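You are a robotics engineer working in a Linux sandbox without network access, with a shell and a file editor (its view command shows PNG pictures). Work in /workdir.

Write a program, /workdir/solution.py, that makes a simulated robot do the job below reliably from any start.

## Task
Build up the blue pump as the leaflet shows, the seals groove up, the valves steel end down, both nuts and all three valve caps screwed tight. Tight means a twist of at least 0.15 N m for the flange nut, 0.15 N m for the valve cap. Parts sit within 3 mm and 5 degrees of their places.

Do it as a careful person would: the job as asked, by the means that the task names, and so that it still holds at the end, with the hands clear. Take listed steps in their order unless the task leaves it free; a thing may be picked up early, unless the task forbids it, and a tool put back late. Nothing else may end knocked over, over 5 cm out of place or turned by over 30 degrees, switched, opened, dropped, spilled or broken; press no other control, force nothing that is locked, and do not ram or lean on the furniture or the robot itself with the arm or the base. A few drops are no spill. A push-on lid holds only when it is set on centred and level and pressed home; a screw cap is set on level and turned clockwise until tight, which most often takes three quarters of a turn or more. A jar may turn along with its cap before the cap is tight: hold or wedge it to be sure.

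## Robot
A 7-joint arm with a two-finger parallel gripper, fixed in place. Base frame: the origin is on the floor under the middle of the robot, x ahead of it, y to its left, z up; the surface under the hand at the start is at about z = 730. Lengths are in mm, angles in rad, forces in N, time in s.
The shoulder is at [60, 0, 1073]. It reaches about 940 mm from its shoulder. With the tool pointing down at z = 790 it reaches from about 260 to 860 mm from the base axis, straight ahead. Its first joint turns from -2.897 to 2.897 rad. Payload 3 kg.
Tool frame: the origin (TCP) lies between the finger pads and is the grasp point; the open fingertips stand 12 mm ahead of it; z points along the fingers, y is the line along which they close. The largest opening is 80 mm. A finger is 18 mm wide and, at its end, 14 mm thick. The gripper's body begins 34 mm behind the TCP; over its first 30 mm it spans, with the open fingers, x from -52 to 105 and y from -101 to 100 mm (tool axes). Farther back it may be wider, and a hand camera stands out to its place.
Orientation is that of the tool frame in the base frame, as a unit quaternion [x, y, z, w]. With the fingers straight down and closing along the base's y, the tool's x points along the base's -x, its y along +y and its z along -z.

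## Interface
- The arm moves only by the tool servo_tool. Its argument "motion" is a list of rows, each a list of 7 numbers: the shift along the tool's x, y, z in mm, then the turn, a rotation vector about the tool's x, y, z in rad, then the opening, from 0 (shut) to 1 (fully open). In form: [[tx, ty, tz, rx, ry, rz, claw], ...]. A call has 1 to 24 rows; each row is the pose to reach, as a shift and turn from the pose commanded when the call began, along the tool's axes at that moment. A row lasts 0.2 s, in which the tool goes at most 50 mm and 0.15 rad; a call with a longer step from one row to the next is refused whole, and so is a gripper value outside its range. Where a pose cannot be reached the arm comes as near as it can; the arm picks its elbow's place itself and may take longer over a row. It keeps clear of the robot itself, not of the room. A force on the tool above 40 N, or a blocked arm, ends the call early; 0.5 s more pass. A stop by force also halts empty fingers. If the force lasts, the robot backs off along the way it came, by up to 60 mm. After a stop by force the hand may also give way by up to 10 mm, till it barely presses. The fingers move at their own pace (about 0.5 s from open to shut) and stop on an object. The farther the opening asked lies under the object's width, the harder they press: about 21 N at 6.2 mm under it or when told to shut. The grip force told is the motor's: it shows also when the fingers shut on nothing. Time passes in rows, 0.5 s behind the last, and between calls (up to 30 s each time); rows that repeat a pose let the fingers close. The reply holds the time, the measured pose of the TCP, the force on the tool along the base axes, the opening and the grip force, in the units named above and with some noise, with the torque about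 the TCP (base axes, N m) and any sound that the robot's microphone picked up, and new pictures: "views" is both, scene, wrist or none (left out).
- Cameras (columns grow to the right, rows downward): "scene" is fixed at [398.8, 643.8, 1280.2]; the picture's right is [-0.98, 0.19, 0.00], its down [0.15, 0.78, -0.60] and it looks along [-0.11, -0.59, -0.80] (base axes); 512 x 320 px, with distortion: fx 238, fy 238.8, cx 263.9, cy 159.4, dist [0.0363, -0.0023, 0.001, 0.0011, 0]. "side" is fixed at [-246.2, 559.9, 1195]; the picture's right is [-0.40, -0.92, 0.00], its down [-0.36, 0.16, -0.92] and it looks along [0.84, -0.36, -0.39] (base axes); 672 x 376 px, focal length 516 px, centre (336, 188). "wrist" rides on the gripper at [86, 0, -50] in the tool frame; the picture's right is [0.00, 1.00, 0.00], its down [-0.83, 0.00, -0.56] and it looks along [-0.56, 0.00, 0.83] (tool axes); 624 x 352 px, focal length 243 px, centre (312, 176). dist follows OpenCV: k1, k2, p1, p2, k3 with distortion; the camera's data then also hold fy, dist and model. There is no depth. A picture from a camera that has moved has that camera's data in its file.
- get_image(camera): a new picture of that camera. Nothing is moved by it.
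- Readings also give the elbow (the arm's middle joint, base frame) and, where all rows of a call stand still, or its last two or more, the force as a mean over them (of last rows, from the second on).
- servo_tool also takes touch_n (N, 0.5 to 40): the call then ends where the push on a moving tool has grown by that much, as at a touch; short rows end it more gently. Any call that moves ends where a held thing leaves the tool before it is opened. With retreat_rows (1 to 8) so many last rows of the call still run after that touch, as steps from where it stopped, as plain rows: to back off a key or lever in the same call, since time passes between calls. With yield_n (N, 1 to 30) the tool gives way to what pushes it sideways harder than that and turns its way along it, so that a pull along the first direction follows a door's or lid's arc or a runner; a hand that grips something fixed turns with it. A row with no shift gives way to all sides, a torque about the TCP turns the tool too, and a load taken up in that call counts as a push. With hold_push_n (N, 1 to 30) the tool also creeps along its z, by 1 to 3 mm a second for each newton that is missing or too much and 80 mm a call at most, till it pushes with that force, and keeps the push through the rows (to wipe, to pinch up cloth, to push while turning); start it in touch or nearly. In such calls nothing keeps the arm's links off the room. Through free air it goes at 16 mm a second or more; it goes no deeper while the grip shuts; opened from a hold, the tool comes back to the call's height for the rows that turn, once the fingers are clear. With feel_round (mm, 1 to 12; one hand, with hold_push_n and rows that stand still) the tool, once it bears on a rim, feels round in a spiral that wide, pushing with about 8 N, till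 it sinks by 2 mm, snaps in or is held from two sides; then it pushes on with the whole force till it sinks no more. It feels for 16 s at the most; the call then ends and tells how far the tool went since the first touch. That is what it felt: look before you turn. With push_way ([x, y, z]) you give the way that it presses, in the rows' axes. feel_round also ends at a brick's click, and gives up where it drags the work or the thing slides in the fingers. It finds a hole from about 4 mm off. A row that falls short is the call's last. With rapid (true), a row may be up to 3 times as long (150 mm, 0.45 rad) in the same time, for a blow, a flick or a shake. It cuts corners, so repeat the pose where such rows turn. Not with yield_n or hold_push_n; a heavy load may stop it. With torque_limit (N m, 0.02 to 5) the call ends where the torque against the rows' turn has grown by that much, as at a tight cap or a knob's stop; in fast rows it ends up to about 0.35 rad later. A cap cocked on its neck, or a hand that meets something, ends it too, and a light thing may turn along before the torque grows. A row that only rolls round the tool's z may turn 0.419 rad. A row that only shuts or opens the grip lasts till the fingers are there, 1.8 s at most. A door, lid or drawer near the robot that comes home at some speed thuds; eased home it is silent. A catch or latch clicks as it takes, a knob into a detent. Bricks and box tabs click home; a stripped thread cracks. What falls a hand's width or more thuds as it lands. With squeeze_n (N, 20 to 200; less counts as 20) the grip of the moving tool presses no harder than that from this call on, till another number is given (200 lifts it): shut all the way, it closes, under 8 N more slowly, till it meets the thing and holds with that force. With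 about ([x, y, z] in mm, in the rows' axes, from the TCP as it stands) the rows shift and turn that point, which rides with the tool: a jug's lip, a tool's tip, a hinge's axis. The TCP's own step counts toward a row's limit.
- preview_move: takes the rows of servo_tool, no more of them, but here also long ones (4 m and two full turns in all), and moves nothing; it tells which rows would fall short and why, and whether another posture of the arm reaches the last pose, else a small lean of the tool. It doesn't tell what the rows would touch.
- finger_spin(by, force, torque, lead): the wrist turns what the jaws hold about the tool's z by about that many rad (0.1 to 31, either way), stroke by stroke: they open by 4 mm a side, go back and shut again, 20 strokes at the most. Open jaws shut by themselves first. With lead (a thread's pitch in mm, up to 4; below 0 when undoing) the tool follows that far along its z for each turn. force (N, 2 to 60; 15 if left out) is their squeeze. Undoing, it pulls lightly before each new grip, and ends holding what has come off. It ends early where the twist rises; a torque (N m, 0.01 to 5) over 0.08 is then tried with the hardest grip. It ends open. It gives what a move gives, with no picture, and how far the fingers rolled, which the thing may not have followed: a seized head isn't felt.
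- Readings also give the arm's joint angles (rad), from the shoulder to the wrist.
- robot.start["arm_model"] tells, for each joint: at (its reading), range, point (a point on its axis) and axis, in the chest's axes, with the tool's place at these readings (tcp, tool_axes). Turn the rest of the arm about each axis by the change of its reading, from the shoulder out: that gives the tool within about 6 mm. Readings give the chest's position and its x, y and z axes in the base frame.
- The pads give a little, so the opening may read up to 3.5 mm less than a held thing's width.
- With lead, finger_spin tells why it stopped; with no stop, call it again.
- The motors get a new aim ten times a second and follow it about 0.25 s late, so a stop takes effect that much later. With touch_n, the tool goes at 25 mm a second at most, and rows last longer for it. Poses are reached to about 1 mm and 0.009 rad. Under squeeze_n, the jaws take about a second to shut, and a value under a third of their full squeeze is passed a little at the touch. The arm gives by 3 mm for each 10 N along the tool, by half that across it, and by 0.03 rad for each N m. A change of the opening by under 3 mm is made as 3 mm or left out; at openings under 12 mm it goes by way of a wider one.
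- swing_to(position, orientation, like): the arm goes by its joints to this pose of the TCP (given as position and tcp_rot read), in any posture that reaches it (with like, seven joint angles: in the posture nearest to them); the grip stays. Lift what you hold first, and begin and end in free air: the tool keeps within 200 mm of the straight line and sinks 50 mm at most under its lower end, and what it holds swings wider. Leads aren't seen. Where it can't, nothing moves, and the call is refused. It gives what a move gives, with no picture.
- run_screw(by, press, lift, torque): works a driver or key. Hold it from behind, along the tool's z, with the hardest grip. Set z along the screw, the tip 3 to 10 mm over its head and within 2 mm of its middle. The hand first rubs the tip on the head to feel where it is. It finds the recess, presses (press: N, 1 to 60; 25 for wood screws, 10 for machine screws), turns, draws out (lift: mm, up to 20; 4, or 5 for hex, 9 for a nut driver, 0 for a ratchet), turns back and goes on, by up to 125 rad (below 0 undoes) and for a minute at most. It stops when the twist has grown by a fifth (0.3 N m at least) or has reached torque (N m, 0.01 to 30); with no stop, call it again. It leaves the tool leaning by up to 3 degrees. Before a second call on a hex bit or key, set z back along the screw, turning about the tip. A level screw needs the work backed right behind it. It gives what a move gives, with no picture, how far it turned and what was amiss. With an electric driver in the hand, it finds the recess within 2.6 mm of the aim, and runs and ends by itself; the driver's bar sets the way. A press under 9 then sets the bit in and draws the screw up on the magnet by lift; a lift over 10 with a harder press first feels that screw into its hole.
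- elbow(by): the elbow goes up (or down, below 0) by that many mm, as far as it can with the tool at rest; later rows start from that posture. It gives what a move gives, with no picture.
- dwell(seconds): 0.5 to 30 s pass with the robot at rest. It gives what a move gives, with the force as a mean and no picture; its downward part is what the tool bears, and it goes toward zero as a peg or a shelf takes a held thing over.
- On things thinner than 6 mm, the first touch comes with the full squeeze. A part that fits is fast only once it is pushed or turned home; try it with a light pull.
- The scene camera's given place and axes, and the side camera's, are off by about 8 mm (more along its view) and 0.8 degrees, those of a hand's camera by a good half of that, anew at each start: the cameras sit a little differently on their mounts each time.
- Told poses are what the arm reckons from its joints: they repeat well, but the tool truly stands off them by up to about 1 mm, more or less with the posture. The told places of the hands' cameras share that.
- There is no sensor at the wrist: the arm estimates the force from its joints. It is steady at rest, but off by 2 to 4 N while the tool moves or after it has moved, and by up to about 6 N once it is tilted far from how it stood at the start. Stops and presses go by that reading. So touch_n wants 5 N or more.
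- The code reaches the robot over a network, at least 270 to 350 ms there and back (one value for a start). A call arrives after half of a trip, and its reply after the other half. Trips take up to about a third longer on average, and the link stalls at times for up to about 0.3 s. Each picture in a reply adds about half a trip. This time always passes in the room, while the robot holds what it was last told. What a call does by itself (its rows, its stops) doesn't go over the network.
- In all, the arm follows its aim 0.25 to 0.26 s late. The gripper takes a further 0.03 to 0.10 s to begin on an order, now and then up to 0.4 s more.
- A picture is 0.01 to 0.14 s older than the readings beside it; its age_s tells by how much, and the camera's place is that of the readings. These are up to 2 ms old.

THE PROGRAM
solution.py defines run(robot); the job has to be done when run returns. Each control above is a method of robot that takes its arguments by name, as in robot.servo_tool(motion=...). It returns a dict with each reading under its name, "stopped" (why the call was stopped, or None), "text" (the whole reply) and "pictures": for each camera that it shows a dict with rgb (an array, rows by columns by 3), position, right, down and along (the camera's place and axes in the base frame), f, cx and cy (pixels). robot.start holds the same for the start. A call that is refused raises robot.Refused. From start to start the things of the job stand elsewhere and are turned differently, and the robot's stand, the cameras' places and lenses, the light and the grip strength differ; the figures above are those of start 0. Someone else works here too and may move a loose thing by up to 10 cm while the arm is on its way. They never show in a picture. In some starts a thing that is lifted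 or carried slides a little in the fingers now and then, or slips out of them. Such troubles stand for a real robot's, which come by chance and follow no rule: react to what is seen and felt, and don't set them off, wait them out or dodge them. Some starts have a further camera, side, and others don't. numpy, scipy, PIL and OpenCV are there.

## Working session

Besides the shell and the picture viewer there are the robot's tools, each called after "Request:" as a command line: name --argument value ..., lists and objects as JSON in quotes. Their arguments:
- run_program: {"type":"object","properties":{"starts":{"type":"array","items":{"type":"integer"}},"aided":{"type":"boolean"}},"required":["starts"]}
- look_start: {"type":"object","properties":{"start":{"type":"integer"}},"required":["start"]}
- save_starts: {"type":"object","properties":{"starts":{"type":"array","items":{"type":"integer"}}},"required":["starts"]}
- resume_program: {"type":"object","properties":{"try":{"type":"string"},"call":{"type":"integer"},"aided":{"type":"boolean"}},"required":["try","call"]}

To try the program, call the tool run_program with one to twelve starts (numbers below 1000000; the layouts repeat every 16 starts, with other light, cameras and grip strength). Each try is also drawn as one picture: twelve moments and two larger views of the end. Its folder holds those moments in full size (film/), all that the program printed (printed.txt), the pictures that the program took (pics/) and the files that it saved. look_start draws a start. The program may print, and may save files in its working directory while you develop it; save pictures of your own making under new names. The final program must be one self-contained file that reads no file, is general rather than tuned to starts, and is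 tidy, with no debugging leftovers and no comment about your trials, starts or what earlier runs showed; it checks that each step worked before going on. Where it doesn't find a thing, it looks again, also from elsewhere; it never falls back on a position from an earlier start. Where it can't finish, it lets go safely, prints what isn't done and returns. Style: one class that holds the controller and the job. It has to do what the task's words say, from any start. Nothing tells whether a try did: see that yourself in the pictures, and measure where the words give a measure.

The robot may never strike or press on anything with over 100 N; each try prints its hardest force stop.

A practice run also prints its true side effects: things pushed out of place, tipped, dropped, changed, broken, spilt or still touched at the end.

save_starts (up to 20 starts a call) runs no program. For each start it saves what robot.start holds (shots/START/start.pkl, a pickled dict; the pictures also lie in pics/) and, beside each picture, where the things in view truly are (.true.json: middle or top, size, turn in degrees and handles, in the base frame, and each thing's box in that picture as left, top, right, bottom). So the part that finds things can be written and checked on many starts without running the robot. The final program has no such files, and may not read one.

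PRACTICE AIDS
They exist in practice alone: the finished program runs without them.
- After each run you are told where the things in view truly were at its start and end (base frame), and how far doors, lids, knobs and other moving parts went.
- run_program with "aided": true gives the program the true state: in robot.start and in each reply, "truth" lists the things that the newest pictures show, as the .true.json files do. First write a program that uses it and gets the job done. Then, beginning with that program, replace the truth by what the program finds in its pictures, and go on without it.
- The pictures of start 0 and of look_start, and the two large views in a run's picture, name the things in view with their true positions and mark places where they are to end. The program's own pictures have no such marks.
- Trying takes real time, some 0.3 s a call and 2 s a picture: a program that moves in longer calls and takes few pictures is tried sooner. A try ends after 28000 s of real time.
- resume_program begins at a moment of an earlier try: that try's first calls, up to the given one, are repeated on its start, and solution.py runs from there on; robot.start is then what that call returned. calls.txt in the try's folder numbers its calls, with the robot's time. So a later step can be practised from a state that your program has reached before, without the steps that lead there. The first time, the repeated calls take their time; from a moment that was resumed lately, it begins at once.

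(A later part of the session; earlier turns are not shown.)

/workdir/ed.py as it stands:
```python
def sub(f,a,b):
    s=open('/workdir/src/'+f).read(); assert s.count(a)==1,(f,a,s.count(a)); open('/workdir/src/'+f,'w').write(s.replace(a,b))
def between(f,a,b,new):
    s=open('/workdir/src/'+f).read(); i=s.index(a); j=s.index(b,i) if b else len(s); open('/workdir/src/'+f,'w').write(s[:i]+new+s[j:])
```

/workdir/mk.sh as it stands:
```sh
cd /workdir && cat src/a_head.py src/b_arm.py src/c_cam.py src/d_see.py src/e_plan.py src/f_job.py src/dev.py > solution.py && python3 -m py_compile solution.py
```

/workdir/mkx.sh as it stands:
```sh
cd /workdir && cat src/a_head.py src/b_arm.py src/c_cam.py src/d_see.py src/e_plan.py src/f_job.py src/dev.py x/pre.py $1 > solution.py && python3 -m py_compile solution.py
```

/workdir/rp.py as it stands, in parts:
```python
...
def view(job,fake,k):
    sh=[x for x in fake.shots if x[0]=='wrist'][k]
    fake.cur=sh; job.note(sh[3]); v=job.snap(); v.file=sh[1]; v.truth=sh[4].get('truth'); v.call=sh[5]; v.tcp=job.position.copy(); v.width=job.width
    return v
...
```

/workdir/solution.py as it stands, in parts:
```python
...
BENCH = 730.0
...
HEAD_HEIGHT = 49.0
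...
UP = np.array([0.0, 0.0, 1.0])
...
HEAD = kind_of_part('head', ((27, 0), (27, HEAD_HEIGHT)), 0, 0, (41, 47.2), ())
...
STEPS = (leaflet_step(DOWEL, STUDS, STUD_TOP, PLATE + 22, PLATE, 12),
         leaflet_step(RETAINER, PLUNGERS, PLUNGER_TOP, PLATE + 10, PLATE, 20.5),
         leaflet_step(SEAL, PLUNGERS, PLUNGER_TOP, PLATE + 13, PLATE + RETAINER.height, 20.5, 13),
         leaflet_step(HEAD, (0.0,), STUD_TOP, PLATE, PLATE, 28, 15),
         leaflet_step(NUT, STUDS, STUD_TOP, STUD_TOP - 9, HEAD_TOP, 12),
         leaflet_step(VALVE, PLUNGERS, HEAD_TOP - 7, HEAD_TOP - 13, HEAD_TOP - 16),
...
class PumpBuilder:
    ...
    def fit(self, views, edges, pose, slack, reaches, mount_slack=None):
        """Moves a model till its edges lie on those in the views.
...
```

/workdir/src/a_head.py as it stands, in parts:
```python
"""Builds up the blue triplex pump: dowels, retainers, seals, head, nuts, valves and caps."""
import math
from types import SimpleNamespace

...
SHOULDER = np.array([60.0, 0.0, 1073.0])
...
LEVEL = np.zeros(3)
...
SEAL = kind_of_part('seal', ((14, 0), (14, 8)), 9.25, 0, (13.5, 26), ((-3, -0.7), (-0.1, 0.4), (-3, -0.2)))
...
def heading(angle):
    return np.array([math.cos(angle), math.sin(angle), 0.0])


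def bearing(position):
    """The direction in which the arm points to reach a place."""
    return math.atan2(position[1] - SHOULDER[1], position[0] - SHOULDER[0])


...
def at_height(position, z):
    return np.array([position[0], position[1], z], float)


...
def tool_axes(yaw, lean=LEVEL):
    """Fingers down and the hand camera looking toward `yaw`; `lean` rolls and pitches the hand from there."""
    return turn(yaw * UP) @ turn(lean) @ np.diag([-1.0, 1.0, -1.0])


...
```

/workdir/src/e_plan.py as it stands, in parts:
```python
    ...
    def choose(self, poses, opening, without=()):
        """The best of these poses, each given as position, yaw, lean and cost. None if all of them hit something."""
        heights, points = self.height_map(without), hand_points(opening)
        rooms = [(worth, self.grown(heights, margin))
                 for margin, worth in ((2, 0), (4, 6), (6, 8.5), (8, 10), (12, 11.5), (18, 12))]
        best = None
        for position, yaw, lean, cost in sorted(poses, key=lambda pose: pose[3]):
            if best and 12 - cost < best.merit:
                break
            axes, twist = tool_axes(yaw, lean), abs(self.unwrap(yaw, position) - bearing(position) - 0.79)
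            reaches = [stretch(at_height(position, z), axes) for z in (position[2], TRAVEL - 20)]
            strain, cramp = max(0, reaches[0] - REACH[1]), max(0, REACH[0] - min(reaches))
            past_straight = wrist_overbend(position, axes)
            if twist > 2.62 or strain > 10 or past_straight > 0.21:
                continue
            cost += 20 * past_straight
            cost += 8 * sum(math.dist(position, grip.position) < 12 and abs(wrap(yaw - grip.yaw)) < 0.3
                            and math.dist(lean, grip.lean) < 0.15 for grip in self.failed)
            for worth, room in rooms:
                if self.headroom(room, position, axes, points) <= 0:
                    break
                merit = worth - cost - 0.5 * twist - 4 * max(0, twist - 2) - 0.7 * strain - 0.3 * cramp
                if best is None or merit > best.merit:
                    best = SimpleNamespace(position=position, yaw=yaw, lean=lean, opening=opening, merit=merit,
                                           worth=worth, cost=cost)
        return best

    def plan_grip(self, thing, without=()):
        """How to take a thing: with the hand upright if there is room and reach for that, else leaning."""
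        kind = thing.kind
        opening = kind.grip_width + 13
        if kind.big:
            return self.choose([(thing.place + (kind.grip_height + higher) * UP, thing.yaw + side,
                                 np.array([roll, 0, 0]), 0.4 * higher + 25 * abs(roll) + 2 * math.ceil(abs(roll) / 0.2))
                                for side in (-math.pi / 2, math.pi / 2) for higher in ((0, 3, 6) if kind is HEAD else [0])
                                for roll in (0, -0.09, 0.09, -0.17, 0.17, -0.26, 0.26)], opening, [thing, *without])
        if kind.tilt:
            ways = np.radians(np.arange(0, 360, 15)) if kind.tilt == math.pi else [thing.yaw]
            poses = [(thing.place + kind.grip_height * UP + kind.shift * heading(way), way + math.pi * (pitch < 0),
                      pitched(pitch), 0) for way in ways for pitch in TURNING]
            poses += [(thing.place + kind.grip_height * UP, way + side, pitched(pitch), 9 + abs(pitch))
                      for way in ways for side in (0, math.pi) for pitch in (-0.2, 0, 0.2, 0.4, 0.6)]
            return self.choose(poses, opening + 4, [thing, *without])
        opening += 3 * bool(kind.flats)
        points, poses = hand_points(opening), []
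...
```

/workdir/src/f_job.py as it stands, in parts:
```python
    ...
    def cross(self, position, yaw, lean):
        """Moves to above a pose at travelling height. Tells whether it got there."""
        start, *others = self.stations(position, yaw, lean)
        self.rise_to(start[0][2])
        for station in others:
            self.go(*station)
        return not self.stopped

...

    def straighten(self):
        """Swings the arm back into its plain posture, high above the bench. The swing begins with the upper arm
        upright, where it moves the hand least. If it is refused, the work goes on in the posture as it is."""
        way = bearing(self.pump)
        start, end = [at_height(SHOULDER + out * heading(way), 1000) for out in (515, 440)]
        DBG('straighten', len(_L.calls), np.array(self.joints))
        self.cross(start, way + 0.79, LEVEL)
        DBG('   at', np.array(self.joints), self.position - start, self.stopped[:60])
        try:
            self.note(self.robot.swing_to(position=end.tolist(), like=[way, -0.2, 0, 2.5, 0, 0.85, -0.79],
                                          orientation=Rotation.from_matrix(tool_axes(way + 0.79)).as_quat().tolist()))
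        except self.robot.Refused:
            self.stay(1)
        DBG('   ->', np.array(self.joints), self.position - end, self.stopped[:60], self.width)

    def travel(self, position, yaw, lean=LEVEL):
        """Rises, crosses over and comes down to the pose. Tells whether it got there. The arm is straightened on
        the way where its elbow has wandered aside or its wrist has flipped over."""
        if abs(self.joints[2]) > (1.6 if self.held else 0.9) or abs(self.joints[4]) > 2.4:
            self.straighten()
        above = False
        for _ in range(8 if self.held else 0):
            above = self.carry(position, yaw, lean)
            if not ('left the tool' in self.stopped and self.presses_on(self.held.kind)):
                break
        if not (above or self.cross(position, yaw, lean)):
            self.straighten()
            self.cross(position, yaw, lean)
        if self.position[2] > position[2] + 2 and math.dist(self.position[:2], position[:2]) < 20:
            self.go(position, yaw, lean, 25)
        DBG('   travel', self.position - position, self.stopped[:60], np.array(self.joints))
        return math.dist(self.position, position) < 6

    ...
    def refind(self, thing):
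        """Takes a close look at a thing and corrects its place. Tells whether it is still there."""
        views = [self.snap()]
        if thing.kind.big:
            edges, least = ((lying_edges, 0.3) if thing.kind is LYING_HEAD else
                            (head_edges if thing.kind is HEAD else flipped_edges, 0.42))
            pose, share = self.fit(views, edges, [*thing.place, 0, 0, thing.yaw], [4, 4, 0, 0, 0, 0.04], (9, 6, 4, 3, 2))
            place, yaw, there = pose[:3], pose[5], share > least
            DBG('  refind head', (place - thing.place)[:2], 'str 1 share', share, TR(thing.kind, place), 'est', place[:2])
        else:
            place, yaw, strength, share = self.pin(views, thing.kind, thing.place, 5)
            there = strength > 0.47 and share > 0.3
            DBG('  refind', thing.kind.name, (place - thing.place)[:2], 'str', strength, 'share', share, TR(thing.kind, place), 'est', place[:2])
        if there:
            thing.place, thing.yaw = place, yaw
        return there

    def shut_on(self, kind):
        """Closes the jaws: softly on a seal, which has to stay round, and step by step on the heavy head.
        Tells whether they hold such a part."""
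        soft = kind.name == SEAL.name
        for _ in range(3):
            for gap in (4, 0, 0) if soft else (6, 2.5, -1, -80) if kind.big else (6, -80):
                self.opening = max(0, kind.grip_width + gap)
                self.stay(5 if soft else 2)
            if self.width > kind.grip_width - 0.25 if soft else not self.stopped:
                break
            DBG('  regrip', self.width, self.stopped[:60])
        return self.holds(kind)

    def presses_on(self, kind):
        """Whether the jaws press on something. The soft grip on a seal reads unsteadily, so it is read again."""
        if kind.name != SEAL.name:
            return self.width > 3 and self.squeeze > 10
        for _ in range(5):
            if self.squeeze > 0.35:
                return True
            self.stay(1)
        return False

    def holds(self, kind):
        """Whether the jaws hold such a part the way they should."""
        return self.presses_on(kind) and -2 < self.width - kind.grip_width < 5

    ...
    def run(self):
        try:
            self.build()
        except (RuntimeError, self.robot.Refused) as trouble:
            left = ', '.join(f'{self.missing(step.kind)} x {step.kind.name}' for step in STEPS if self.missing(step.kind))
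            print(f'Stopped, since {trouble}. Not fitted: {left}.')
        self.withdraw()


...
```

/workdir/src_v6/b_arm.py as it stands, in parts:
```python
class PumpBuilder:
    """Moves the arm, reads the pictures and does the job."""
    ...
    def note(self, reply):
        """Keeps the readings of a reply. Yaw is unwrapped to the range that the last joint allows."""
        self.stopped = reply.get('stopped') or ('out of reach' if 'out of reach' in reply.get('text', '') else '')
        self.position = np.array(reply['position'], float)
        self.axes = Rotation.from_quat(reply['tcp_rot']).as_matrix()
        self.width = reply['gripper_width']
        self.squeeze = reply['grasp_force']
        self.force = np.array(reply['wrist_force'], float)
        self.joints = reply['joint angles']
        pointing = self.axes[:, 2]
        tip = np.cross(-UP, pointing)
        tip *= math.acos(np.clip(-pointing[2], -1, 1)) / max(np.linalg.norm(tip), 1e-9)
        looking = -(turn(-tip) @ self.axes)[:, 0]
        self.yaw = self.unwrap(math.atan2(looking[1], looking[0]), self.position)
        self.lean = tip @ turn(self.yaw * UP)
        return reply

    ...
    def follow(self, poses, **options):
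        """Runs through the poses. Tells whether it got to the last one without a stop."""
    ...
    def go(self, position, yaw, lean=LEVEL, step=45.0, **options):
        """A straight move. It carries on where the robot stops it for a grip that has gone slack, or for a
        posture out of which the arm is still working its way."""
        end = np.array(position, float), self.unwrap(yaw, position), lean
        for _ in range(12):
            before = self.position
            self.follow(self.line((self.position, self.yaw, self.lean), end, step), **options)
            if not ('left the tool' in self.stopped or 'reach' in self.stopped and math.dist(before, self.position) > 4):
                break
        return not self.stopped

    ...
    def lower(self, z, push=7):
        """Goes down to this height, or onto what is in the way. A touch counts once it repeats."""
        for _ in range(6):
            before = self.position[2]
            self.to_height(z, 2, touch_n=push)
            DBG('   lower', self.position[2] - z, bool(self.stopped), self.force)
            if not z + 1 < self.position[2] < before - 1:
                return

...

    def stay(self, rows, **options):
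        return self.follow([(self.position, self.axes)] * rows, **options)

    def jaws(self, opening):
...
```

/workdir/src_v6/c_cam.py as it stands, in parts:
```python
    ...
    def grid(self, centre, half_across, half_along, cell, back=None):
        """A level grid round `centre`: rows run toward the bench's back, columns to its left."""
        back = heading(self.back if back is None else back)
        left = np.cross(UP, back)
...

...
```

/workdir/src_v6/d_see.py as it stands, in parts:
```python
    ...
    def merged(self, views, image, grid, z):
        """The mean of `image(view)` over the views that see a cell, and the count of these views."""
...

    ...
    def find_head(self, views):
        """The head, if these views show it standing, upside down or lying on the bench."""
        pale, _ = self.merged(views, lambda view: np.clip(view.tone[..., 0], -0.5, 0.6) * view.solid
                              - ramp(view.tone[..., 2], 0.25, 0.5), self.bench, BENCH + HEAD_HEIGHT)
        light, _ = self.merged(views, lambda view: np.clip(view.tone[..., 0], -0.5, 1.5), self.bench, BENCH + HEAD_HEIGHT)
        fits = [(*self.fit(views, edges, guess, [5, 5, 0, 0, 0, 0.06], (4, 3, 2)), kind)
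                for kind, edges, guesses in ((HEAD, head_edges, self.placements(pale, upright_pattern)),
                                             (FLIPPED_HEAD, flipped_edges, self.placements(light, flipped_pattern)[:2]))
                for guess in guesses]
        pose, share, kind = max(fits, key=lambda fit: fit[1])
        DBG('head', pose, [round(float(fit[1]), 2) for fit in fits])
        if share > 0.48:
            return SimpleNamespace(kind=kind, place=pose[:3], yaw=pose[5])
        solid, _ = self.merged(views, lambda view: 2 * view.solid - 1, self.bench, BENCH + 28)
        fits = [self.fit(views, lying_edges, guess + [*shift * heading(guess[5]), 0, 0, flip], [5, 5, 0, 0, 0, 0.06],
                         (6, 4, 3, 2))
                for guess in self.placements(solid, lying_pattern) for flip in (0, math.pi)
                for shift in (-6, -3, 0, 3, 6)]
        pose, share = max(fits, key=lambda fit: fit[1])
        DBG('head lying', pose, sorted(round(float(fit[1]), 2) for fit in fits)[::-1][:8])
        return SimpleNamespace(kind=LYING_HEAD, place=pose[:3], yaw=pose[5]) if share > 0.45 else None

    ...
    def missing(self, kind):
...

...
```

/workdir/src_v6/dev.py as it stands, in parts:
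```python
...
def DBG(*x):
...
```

```bash
cd /workdir; cut -c1-170 runs/054_start103/out.txt | grep -v travel
```

```text
start [ 1.76  0.65 -1.04  2.73 -0.84  0.43 -0.5 ] [87.1, 234.1, 1299.0] [395.3, 95.1, 786.8] 1088.4 None 26.2 0.9
straighten 2 [ 1.76  0.65 -1.04  2.73 -0.84  0.43 -0.5 ]
   at [ 2.2   0.02 -2.36  2.28  0.02  0.88 -0.8 ] [-0.4   1.02  1.1 ] 
REFUSED swing_to it found no way there; nothing moved
   -> [ 2.2   0.02 -2.36  2.28  0.02  0.88 -0.81] [ 73.58 -10.78   1.1 ]  26.2
straight [ 2.2   0.02 -2.36  2.28  0.02  0.88 -0.81] [138.1, -8.1, 1390.0] [568.2, -79.4, 1001.1] 1095.9 None 26.2 0.7
straighten 6 [ 2.2   0.02 -2.36  2.28  0.02  0.88 -0.81]
   at [ 2.2   0.01 -2.36  2.28  0.01  0.87 -0.79] [ 0.7  -0.08  0.1 ] 
REFUSED swing_to it found no way there; nothing moved
   -> [ 2.2   0.01 -2.36  2.28  0.01  0.87 -0.79] [ 74.78 -11.68   0.2 ]  26.2
   carry 9 2 [1000 1000  975  950  925  901  926  926  926  916]
far [ 2.24 -0.76 -2.72  2.02 -0.26 -0.   -0.39] [255.9, -193.7, 1249.0] [665.4, -278.4, 798.9] 1103.1 None 26.2 1.1
straighten 11 [ 2.24 -0.76 -2.72  2.02 -0.26 -0.   -0.39]
   at [ 2.07  0.02 -2.23  2.28  0.02  0.87 -0.81] [-0.3  -0.48 -0.6 ] 
REFUSED swing_to it found no way there; nothing moved
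   -> [ 2.07  0.02 -2.23  2.28  0.02  0.87 -0.81] [ 73.98 -12.28  -0.5 ]  26.2
   carry 15 2 [1000 1000  974  950  973  973  973  968  963  958  952  947  942  936  931  926  921  916  910]
near [ 1.93  0.84 -1.08  2.77 -0.4   0.3  -0.81] [37.0, 270.0, 1255.0] [395.9, 95.4, 784.9] 1115.4 None 26.2 1.1
   carry 17 2 [905 905 905 905 905 905 905 905 905 905 905 880]
pump [ 2.28 -0.06 -2.45  2.6  -0.09  0.5  -1.66] [153.1, -26.8, 1385.0] [495.9, -69.5, 881.6] 1120.3 None 26.2 1.6
straighten 19 [ 2.28 -0.06 -2.45  2.6  -0.09  0.5  -1.66]
   at [ 2.14  0.01 -2.3   2.27  0.01  0.88 -0.8 ] [ 0.5   0.02 -0.3 ] 
REFUSED swing_to it found no way there; nothing moved
   -> [ 2.14  0.01 -2.3   2.27  0.01  0.88 -0.8 ] [ 74.58 -11.68  -0.2 ]  26.2
   carry 23 2 [1000 1000  975  950  925  901  926  926  926  916]
far [ 2.22 -0.77 -2.7   2.01 -0.27  0.   -0.39] [253.1, -197.0, 1248.0] [665.7, -278.1, 799.6] 1129.6 None 26.2 1.1
straighten 25 [ 2.22 -0.77 -2.7   2.01 -0.27  0.   -0.39]
   at [ 2.02  0.02 -2.17  2.29  0.02  0.87 -0.81] [-1.1   0.02 -0.9 ] 
REFUSED swing_to it found no way there; nothing moved
   -> [ 2.02  0.02 -2.17  2.28  0.02  0.87 -0.81] [ 73.38 -11.68  -0.8 ]  26.2
   carry 29 2 [999 999 974 949 973 973 973 968 963 957 952 947 942 936 931 926 921 915 910]
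near [ 1.94  0.85 -1.08  2.77 -0.34  0.29 -0.86] [34.1, 271.9, 1252.0] [396.3, 94.6, 785.7] 1141.7 None 26.2 1.1
   carry 31 2 [905 905 905 905 905 905 905 905 905 905 905 880]
pump [ 2.23 -0.06 -2.4   2.59 -0.1   0.5  -1.64] [152.9, -30.0, 1384.9] [496.2, -69.5, 880.7] 1146.5 None 26.2 1.2
straighten 33 [ 2.23 -0.06 -2.4   2.59 -0.1   0.5  -1.64]
   at [ 2.09  0.02 -2.25  2.28  0.02  0.87 -0.81] [0.2  0.12 0.3 ] 
REFUSED swing_to it found no way there; nothing moved
   -> [ 2.09  0.02 -2.25  2.28  0.02  0.87 -0.81] [ 74.08 -11.58   0.1 ]  26.2
   carry 37 2 [1000 1000  975  950  925  901  926  926  926  916]
far [ 2.23 -0.77 -2.71  2.02 -0.27 -0.01 -0.38] [255.1, -196.1, 1248.1] [665.8, -279.0, 799.0] 1156.0 None 26.2 1.1
straighten 39 [ 2.23 -0.77 -2.71  2.02 -0.27 -0.01 -0.38]
   at [ 2.02  0.03 -2.18  2.29  0.03  0.86 -0.81] [-0.8   0.52 -0.9 ] 
REFUSED swing_to it found no way there; nothing moved
   -> [ 2.02  0.02 -2.18  2.29  0.03  0.86 -0.81] [ 73.28 -11.58  -0.5 ]  26.2
   carry 43 2 [1000 1000  974  950  973  973  973  968  963  958  952  947  942  936  931  926  921  916  910]
near [ 1.93  0.84 -1.08  2.77 -0.39  0.29 -0.82] [36.0, 271.1, 1254.0] [396.8, 95.6, 785.6] 1168.3 None 26.2 1.0
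   carry 45 2 [905 905 905 905 905 905 905 905 905 905 905 880]
pump [ 2.25 -0.06 -2.42  2.59 -0.09  0.51 -1.66] [154.0, -28.9, 1384.1] [495.9, -68.7, 880.2] 1174.1 None 26.2 1.2
straighten 48 [ 2.25 -0.06 -2.42  2.59 -0.09  0.51 -1.66]
   at [ 2.11  0.01 -2.26  2.27  0.01  0.88 -0.8 ] [ 0.1   0.52 -0.5 ] 
REFUSED swing_to it found no way there; nothing moved
   -> [ 2.11  0.01 -2.26  2.27  0.01  0.88 -0.8 ] [ 74.18 -11.28  -0.7 ]  26.2
straight [ 2.11  0.01 -2.26  2.27  0.01  0.88 -0.8 ] [140.0, -10.0, 1390.1] [568.8, -79.9, 999.3] 1178.7 None 26.2 1.1
wall 64.62 cpu 0.47
```

```bash
cd /workdir; cat > x/str2.py <<'E'
def _run(robot):
    job=PumpBuilder(robot)
    job.pump=np.array([496.,-68.84,730]); job.back=0.0
    job.bench=job.grid(job.pump,350,440,2.0); job.fixed=np.zeros(job.bench.shape,np.float32)
    job.opening=26; job.held=SimpleNamespace(kind=SEAL,height=14)
    def J(tag): r=_L.calls[-1][2]; DBG(tag,np.array(r['joint angles']),r['elbow'],r['position'],r['time_s'],r.get('stopped'),job.width,job.squeeze)
    way=bearing(job.pump); q=Rotation.from_matrix(tool_axes(way + 0.79)).as_quat().tolist()
    def S(out,z,like):
        try: job.note(robot.swing_to(position=at_height(SHOULDER+out*heading(way),z).tolist(),like=[float(v) for v in like],orientation=q)); J(f'OK {out} {z} {np.array(like)}')
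        except robot.Refused: DBG('no',out,z,np.array(like))
    job.cross(at_height(SHOULDER+515*heading(way),1000),way+0.79,LEVEL); J('start')
    for out,z,j2 in ((560,1000,.12),(515,950,.1),(515,1050,-.06),(480,1000,-.1)):
        if abs(job.joints[2])>0.9: S(out,z,[way,j2,0,2.3,0,.88,-.79])
    for k in range(4):
        if abs(job.joints[2])>0.9:
            j=np.array(job.joints); d=np.clip(j[2],-1.2,1.2); j[0]+=d; j[2]-=d
            S(515+(30,-30)[k%2],1000,j)
    S(440,1000,[way,-.2,0,2.5,0,.85,-.79])
E
sh mkx.sh x/str2.py
```

```text
(no output)
```

Request:
resume_program --try "052_start103" --call 636

```text
start 103: the program ran to its end; ended at 1101 s after 5 calls; force stops 0; side effects: tp seal1 is still touched; picture: runs/055_start103/film.png
truly, at the start (base frame, mm): alloy pump head middle [366.0, -81.0, 755.0], turned -101.0 degrees; hollow dowel middle [657.0, -182.0, 736.0], turned -29.0 degrees; hollow dowel middle [479.0, 179.0, 736.0], turned 80.0 degrees; seal retainer middle [368.0, 172.0, 735.0], turned -3.0 degrees; cup seal middle [429.0, 161.0, 734.0], turned -139.0 degrees; cage valve middle [339.0, -261.0, 742.0], turned 15.0 degrees; seal retainer middle [312.0, 165.0, 735.0], turned 145.0 degrees; cup seal middle [594.0, -133.0, 734.0], turned -108.0 degrees; cage valve middle [490.0, -262.0, 742.0], turned 50.0 degrees; seal retainer middle [505.0, 104.0, 735.0], turned 130.0 degrees; cup seal middle [597.0, 229.0, 734.0], turned 106.0 degrees; cage valve middle [579.0, -84.0, 742.0], turned 38.0 degrees; flange nut middle [540.0, -339.0, 737.0], turned 16.0 degrees; flange nut middle [651.0, -125.0, 737.0], turned -61.0 degrees; valve cap middle [284.0, -113.0, 739.0], turned -77.0 degrees; valve cap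 middle [391.0, -308.0, 739.0], turned -57.0 degrees
truly, at the end (base frame, mm): alloy pump head middle [366.0, -81.0, 755.0], turned -101.0 degrees; hollow dowel middle [495.0, 22.0, 800.0], turned 47.0 degrees; hollow dowel middle [495.0, -162.0, 800.0], turned 122.0 degrees; seal retainer middle [495.0, -20.0, 799.0], turned 9.0 degrees; cup seal middle [495.0, -120.0, 808.0], turned -120.0 degrees; seal retainer middle [495.0, -120.0, 799.0], turned 144.0 degrees; cup seal middle [493.0, -70.0, 986.0], turned 176.0 degrees; seal retainer middle [495.0, -70.0, 799.0], turned -75.0 degrees; cup seal middle [495.0, -70.0, 808.0], turned 120.0 degrees; cage valve middle [579.0, -84.0, 742.0], turned 38.0 degrees; flange nut middle [651.0, -125.0, 737.0], turned -61.0 degrees; valve cap middle [284.0, -113.0, 739.0], turned -77.0 degrees; valve cap middle [391.0, -308.0, 739.0], turned -57.0 degrees; valve cap middle [624.0, -68.0, 739.0], turned -14.0 degrees; leaflet middle [793.0, -121.0, 863.0], turned -91.0 degrees; brass jet middle [510.0, 251.0, 740.0], turned -67.0 degrees
```

```bash
cd /workdir; cut -c1-190 runs/055_start103/out.txt | grep -v -e travel -e REFUSED
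```

```text
start [ 2.2   0.02 -2.36  2.28  0.01  0.87 -0.8 ] [137.9, -8.1, 1390.1] [568.5, -80.3, 1000.3] 1093.7 None 26.5 1.0
no 560 1000 [-0.16  0.12  0.    2.3   0.    0.88 -0.79]
OK 515 950 [-0.16  0.1   0.    2.3   0.    0.88 -0.79] [-0.01  0.07 -0.15  2.32  0.01  0.75 -0.8 ] [164.9, -13.0, 1381.9] [568.8, -80.8, 950.0] 1098.9 None 26.5 1.3
OK 440 1000 [-0.16 -0.2   0.    2.5   0.    0.85 -0.79] [-0.15 -0.23 -0.01  2.52 -0.01  0.84 -0.79] [69.0, -1.9, 1398.8] [494.8, -68.2, 1000.1] 1100.4 None 26.5 0.4
wall 9.94 cpu 0.24
```

```bash
cd /workdir; cat > /tmp/e3.py <<'E'
import sys; sys.path.insert(0,'/workdir')
from ed import *
between('f_job.py','    def straighten(self):','    def travel(self','''    def straighten(self):
        """Swings the arm back into its plain posture, high above the bench. The swing begins with the upper arm
        upright, where it moves the hand least. If no swing is allowed, the work goes on in the posture as it is."""
        way = bearing(self.pump)
        orientation = Rotation.from_matrix(tool_axes(way + 0.79)).as_quat().tolist()
        DBG('straighten', len(_L.calls), np.array(self.joints))
        self.cross(at_height(SHOULDER + 515 * heading(way), 1000), way + 0.79, LEVEL)
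        for out, z, shoulder in ((515, 950, 0.1), (440, 1000, -0.2), (540, 960, 0.15), (470, 950, -0.1)):
            with contextlib.suppress(self.robot.Refused):
                self.note(self.robot.swing_to(position=at_height(SHOULDER + out * heading(way), z).tolist(),
                                              orientation=orientation, like=[way, shoulder, 0, 2.3, 0, 0.8, -0.79]))
            DBG('   ->', np.array(self.joints), self.position, self.stopped[:60], self.width)
            if abs(self.joints[2]) < 0.5 and abs(self.joints[4]) < 1:
                return

''')
sub('a_head.py','import math\n','import contextlib\nimport math\n')
E
python3 /tmp/e3.py; sh mkx.sh x/str.py
```

```text
(no output)
```

Request:
resume_program --try "052_start103" --call 636

```text
start 103: the program ran to its end; ended at 1181 s after 37 calls; force stops 0; side effects: tp seal1 is still touched; picture: runs/056_start103/film.png
truly, at the start (base frame, mm): alloy pump head middle [366.0, -81.0, 755.0], turned -101.0 degrees; hollow dowel middle [657.0, -182.0, 736.0], turned -29.0 degrees; hollow dowel middle [479.0, 179.0, 736.0], turned 80.0 degrees; seal retainer middle [368.0, 172.0, 735.0], turned -3.0 degrees; cup seal middle [429.0, 161.0, 734.0], turned -139.0 degrees; cage valve middle [339.0, -261.0, 742.0], turned 15.0 degrees; seal retainer middle [312.0, 165.0, 735.0], turned 145.0 degrees; cup seal middle [594.0, -133.0, 734.0], turned -108.0 degrees; cage valve middle [490.0, -262.0, 742.0], turned 50.0 degrees; seal retainer middle [505.0, 104.0, 735.0], turned 130.0 degrees; cup seal middle [597.0, 229.0, 734.0], turned 106.0 degrees; cage valve middle [579.0, -84.0, 742.0], turned 38.0 degrees; flange nut middle [540.0, -339.0, 737.0], turned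 16.0 degrees; flange nut middle [651.0, -125.0, 737.0], turned -61.0 degrees; valve cap middle [284.0, -113.0, 739.0], turned -77.0 degrees; valve cap middle [391.0, -308.0, 739.0], turned -57.0 degrees
truly, at the end (base frame, mm): alloy pump head middle [366.0, -81.0, 755.0], turned -101.0 degrees; hollow dowel middle [495.0, 22.0, 800.0], turned 47.0 degrees; seal retainer middle [495.0, -20.0, 799.0], turned 9.0 degrees; cup seal middle [495.0, -120.0, 808.0], turned -120.0 degrees; seal retainer middle [495.0, -120.0, 799.0], turned 144.0 degrees; cup seal middle [567.0, -82.0, 937.0], turned 176.0 degrees; seal retainer middle [495.0, -70.0, 799.0], turned -75.0 degrees; cup seal middle [495.0, -70.0, 808.0], turned 120.0 degrees; cage valve middle [579.0, -84.0, 742.0], turned 38.0 degrees; flange nut middle [651.0, -125.0, 737.0], turned -61.0 degrees; valve cap middle [284.0, -113.0, 739.0], turned -77.0 degrees; valve cap middle [391.0, -308.0, 739.0], turned -57.0 degrees; valve cap middle [624.0, -68.0, 739.0], turned -14.0 degrees; leaflet middle [793.0, -121.0, 863.0], turned -91.0 degrees; brass jet middle [510.0, 251.0, 740.0], turned -67.0 degrees; brass jet middle [435.0, 251.0, 740.0], turned -90.0 degrees
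```

```bash
cd /workdir; cut -c1-170 runs/056_start103/out.txt | grep -v -e travel -e carry
```

```text
start [ 1.76  0.65 -1.04  2.73 -0.84  0.43 -0.5 ] [87.1, 234.1, 1299.0] [395.3, 95.1, 786.8] 1088.4 None 26.2 0.9
straighten 2 [ 1.76  0.65 -1.04  2.73 -0.84  0.43 -0.5 ]
   -> [ 0.    0.07 -0.16  2.32  0.01  0.75 -0.8 ] [568.6 -80.4 950.1]  26.2
straight [ 0.    0.07 -0.16  2.32  0.01  0.75 -0.8 ] [165.2, -13.0, 1382.0] [568.6, -80.4, 950.1] 1099.3 None 26.2 0.7
far [-0.59  0.7   0.24  1.94  0.89  0.07 -1.32] [291.1, -132.2, 1262.1] [666.4, -278.6, 800.2] 1103.9 None 26.2 1.3
near [ 2.02  0.96 -1.04  2.79  0.06  0.27 -1.14] [1.8, 285.8, 1220.0] [395.6, 94.6, 785.0] 1114.2 None 26.2 1.3
pump [ 1.89 -0.09 -2.07  2.6  -0.16  0.5  -1.61] [150.0, -41.1, 1384.2] [496.1, -69.0, 881.9] 1118.9 None 26.5 0.7
straighten 13 [ 1.89 -0.09 -2.07  2.6  -0.16  0.5  -1.61]
   -> [-0.07  0.07 -0.09  2.32  0.01  0.75 -0.8 ] [568.8 -80.5 950.1]  26.5
far [-0.67  0.71  0.3   1.98  0.68  0.03 -1.15] [284.0, -146.1, 1261.0] [665.2, -279.7, 799.7] 1131.3 None 26.5 1.3
near [ 2.01  0.95 -1.04  2.79  0.02  0.27 -1.12] [5.0, 285.0, 1222.9] [396.7, 94.2, 786.2] 1141.6 None 26.5 1.5
pump [ 1.92 -0.09 -2.1   2.59 -0.17  0.51 -1.59] [150.9, -42.0, 1383.9] [495.8, -68.6, 881.0] 1146.3 None 26.5 1.3
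straighten 24 [ 1.92 -0.09 -2.1   2.59 -0.17  0.51 -1.59]
   -> [-0.07  0.07 -0.09  2.32  0.01  0.74 -0.8 ] [568.9 -80.4 950.7]  26.5
far [-0.66  0.71  0.3   1.98  0.69  0.04 -1.16] [284.1, -144.1, 1262.2] [665.6, -278.0, 800.3] 1158.6 None 26.5 1.3
near [ 2.02  0.96 -1.04  2.78  0.05  0.27 -1.13] [2.2, 286.1, 1220.9] [396.0, 95.8, 784.8] 1168.8 None 26.5 1.5
pump [ 1.88 -0.1  -2.07  2.59 -0.18  0.51 -1.59] [150.0, -44.0, 1384.1] [496.0, -69.4, 880.8] 1173.7 None 26.5 1.0
straighten 35 [ 1.88 -0.1  -2.07  2.59 -0.18  0.51 -1.59]
   -> [-0.07  0.07 -0.09  2.32  0.01  0.75 -0.79] [568.5 -80.4 950.6]  26.5
straight [-0.07  0.07 -0.09  2.32  0.01  0.75 -0.79] [164.1, -14.0, 1381.9] [568.5, -80.4, 950.6] 1181.2 None 26.5 1.0
wall 89.91 cpu 0.43
```

```bash
cd /workdir; cat > /tmp/e4.py <<'E'
import sys; sys.path.insert(0,'/workdir')
from ed import *
between('f_job.py','    def shut_on(self, kind):','    def presses_on(self','''    def shut_on(self, kind):
        """Closes the jaws: softly on a seal, which has to stay round, and step by step on the heavy head.
        Tells whether they hold such a part."""
        soft = kind.name == SEAL.name
        gaps = (4, 0, 0) if soft else (6, 2.5, -1, -80) if kind.big else (6, -80)
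        for _ in range(3):
            for gap in gaps:
                self.opening = max(0, kind.grip_width + gap)
                self.stay(5 if soft else 2)
            went_wrong = self.width <= kind.grip_width - 0.25 if soft else self.stopped
            if not went_wrong:
                break
            DBG('  regrip', self.width, self.stopped[:60])
        return self.holds(kind)

''')
sub('b_arm.py',"        self.force = np.array(reply['wrist_force'], float)\n","")
sub('b_arm.py',"bool(self.stopped), self.force)","bool(self.stopped), _L.calls[-1][2]['wrist_force'])")
sub('b_arm.py','''            if not ('left the tool' in self.stopped or 'reach' in self.stopped and math.dist(before, self.position) > 4):
                break
''','''            working_free = 'reach' in self.stopped and math.dist(before, self.position) > 4
            if not (working_free or 'left the tool' in self.stopped):
                break
''')
sub('b_arm.py','''    def stay(self, rows, **options):
        return self.follow([(self.position, self.axes)] * rows, **options)
''','''    def stay(self, rows):
        self.follow([(self.position, self.axes)] * rows)
''')
sub('e_plan.py','''                    best = SimpleNamespace(position=position, yaw=yaw, lean=lean, opening=opening, merit=merit,
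                                           worth=worth, cost=cost)''','''                    best = SimpleNamespace(position=position, yaw=yaw, lean=lean, opening=opening, merit=merit,
                                           worth=worth)''')
sub('e_plan.py','''            return self.choose([(thing.place + (kind.grip_height + higher) * UP, thing.yaw + side,
                                 np.array([roll, 0, 0]), 0.4 * higher + 25 * abs(roll) + 2 * math.ceil(abs(roll) / 0.2))
                                for side in (-math.pi / 2, math.pi / 2) for higher in ((0, 3, 6) if kind is HEAD else [0])
                                for roll in (0, -0.09, 0.09, -0.17, 0.17, -0.26, 0.26)], opening, [thing, *without])
''','''            poses = [(thing.place + (kind.grip_height + higher) * UP, thing.yaw + side, np.array([roll, 0, 0]),
                      0.4 * higher + 25 * abs(roll) + 2 * math.ceil(abs(roll) / 0.2))
                     for side in (-math.pi / 2, math.pi / 2) for higher in ((0, 3, 6) if kind is HEAD else [0])
                     for roll in (0, -0.09, 0.09, -0.17, 0.17, -0.26, 0.26)]
            return self.choose(poses, opening, [thing, *without])
''')
sub('e_plan.py','''        """The best of these poses, each given as position, yaw, lean and cost. None if all of them hit something."""''',
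'''        """The best of these poses, each given as position, yaw, lean and cost; its `worth` grows with the room
        round the hand. None if all of them hit something."""''')
sub('d_see.py','''        light, _ = self.merged(views, lambda view: np.clip(view.tone[..., 0], -0.5, 1.5), self.bench, BENCH + HEAD_HEIGHT)
''','''        light, _ = self.merged(views, lambda view: np.clip(view.tone[..., 0], -0.5, 1.5),
                               self.bench, BENCH + HEAD_HEIGHT)
''')
sub('f_job.py','''            pose, share = self.fit(views, edges, [*thing.place, 0, 0, thing.yaw], [4, 4, 0, 0, 0, 0.04], (9, 6, 4, 3, 2))
''','''            pose, share = self.fit(views, edges, [*thing.place, 0, 0, thing.yaw], [4, 4, 0, 0, 0, 0.04],
                                   (9, 6, 4, 3, 2))
''')
sub('f_job.py','''            left = ', '.join(f'{self.missing(step.kind)} x {step.kind.name}' for step in STEPS if self.missing(step.kind))
            print(f'Stopped, since {trouble}. Not fitted: {left}.')
''','''            left = [f'{self.missing(step.kind)} x {step.kind.name}' for step in STEPS if self.missing(step.kind)]
            print(f'Stopped, since {trouble}. Not fitted: {", ".join(left)}.')
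''')
E
python3 /tmp/e4.py; sh mk.sh; grep -v DBG solution.py | awk 'length>120' | head; grep -n "\.cost\|self.force" solution.py
```

```text
_NM={'dowel':'hollow dowel','retainer':'seal retainer','seal':'cup seal','nut':'flange nut','valve':'cage valve','cap':'valve cap','head':'alloy pump head'}
    s='things '+' '.join(f'{t.kind.name[:3]}({t.place[0]:.0f},{t.place[1]:.0f})'+(f'{t.score:.1f}' if getattr(t,'score',2)<1.6 else '') for t in job.things)
```

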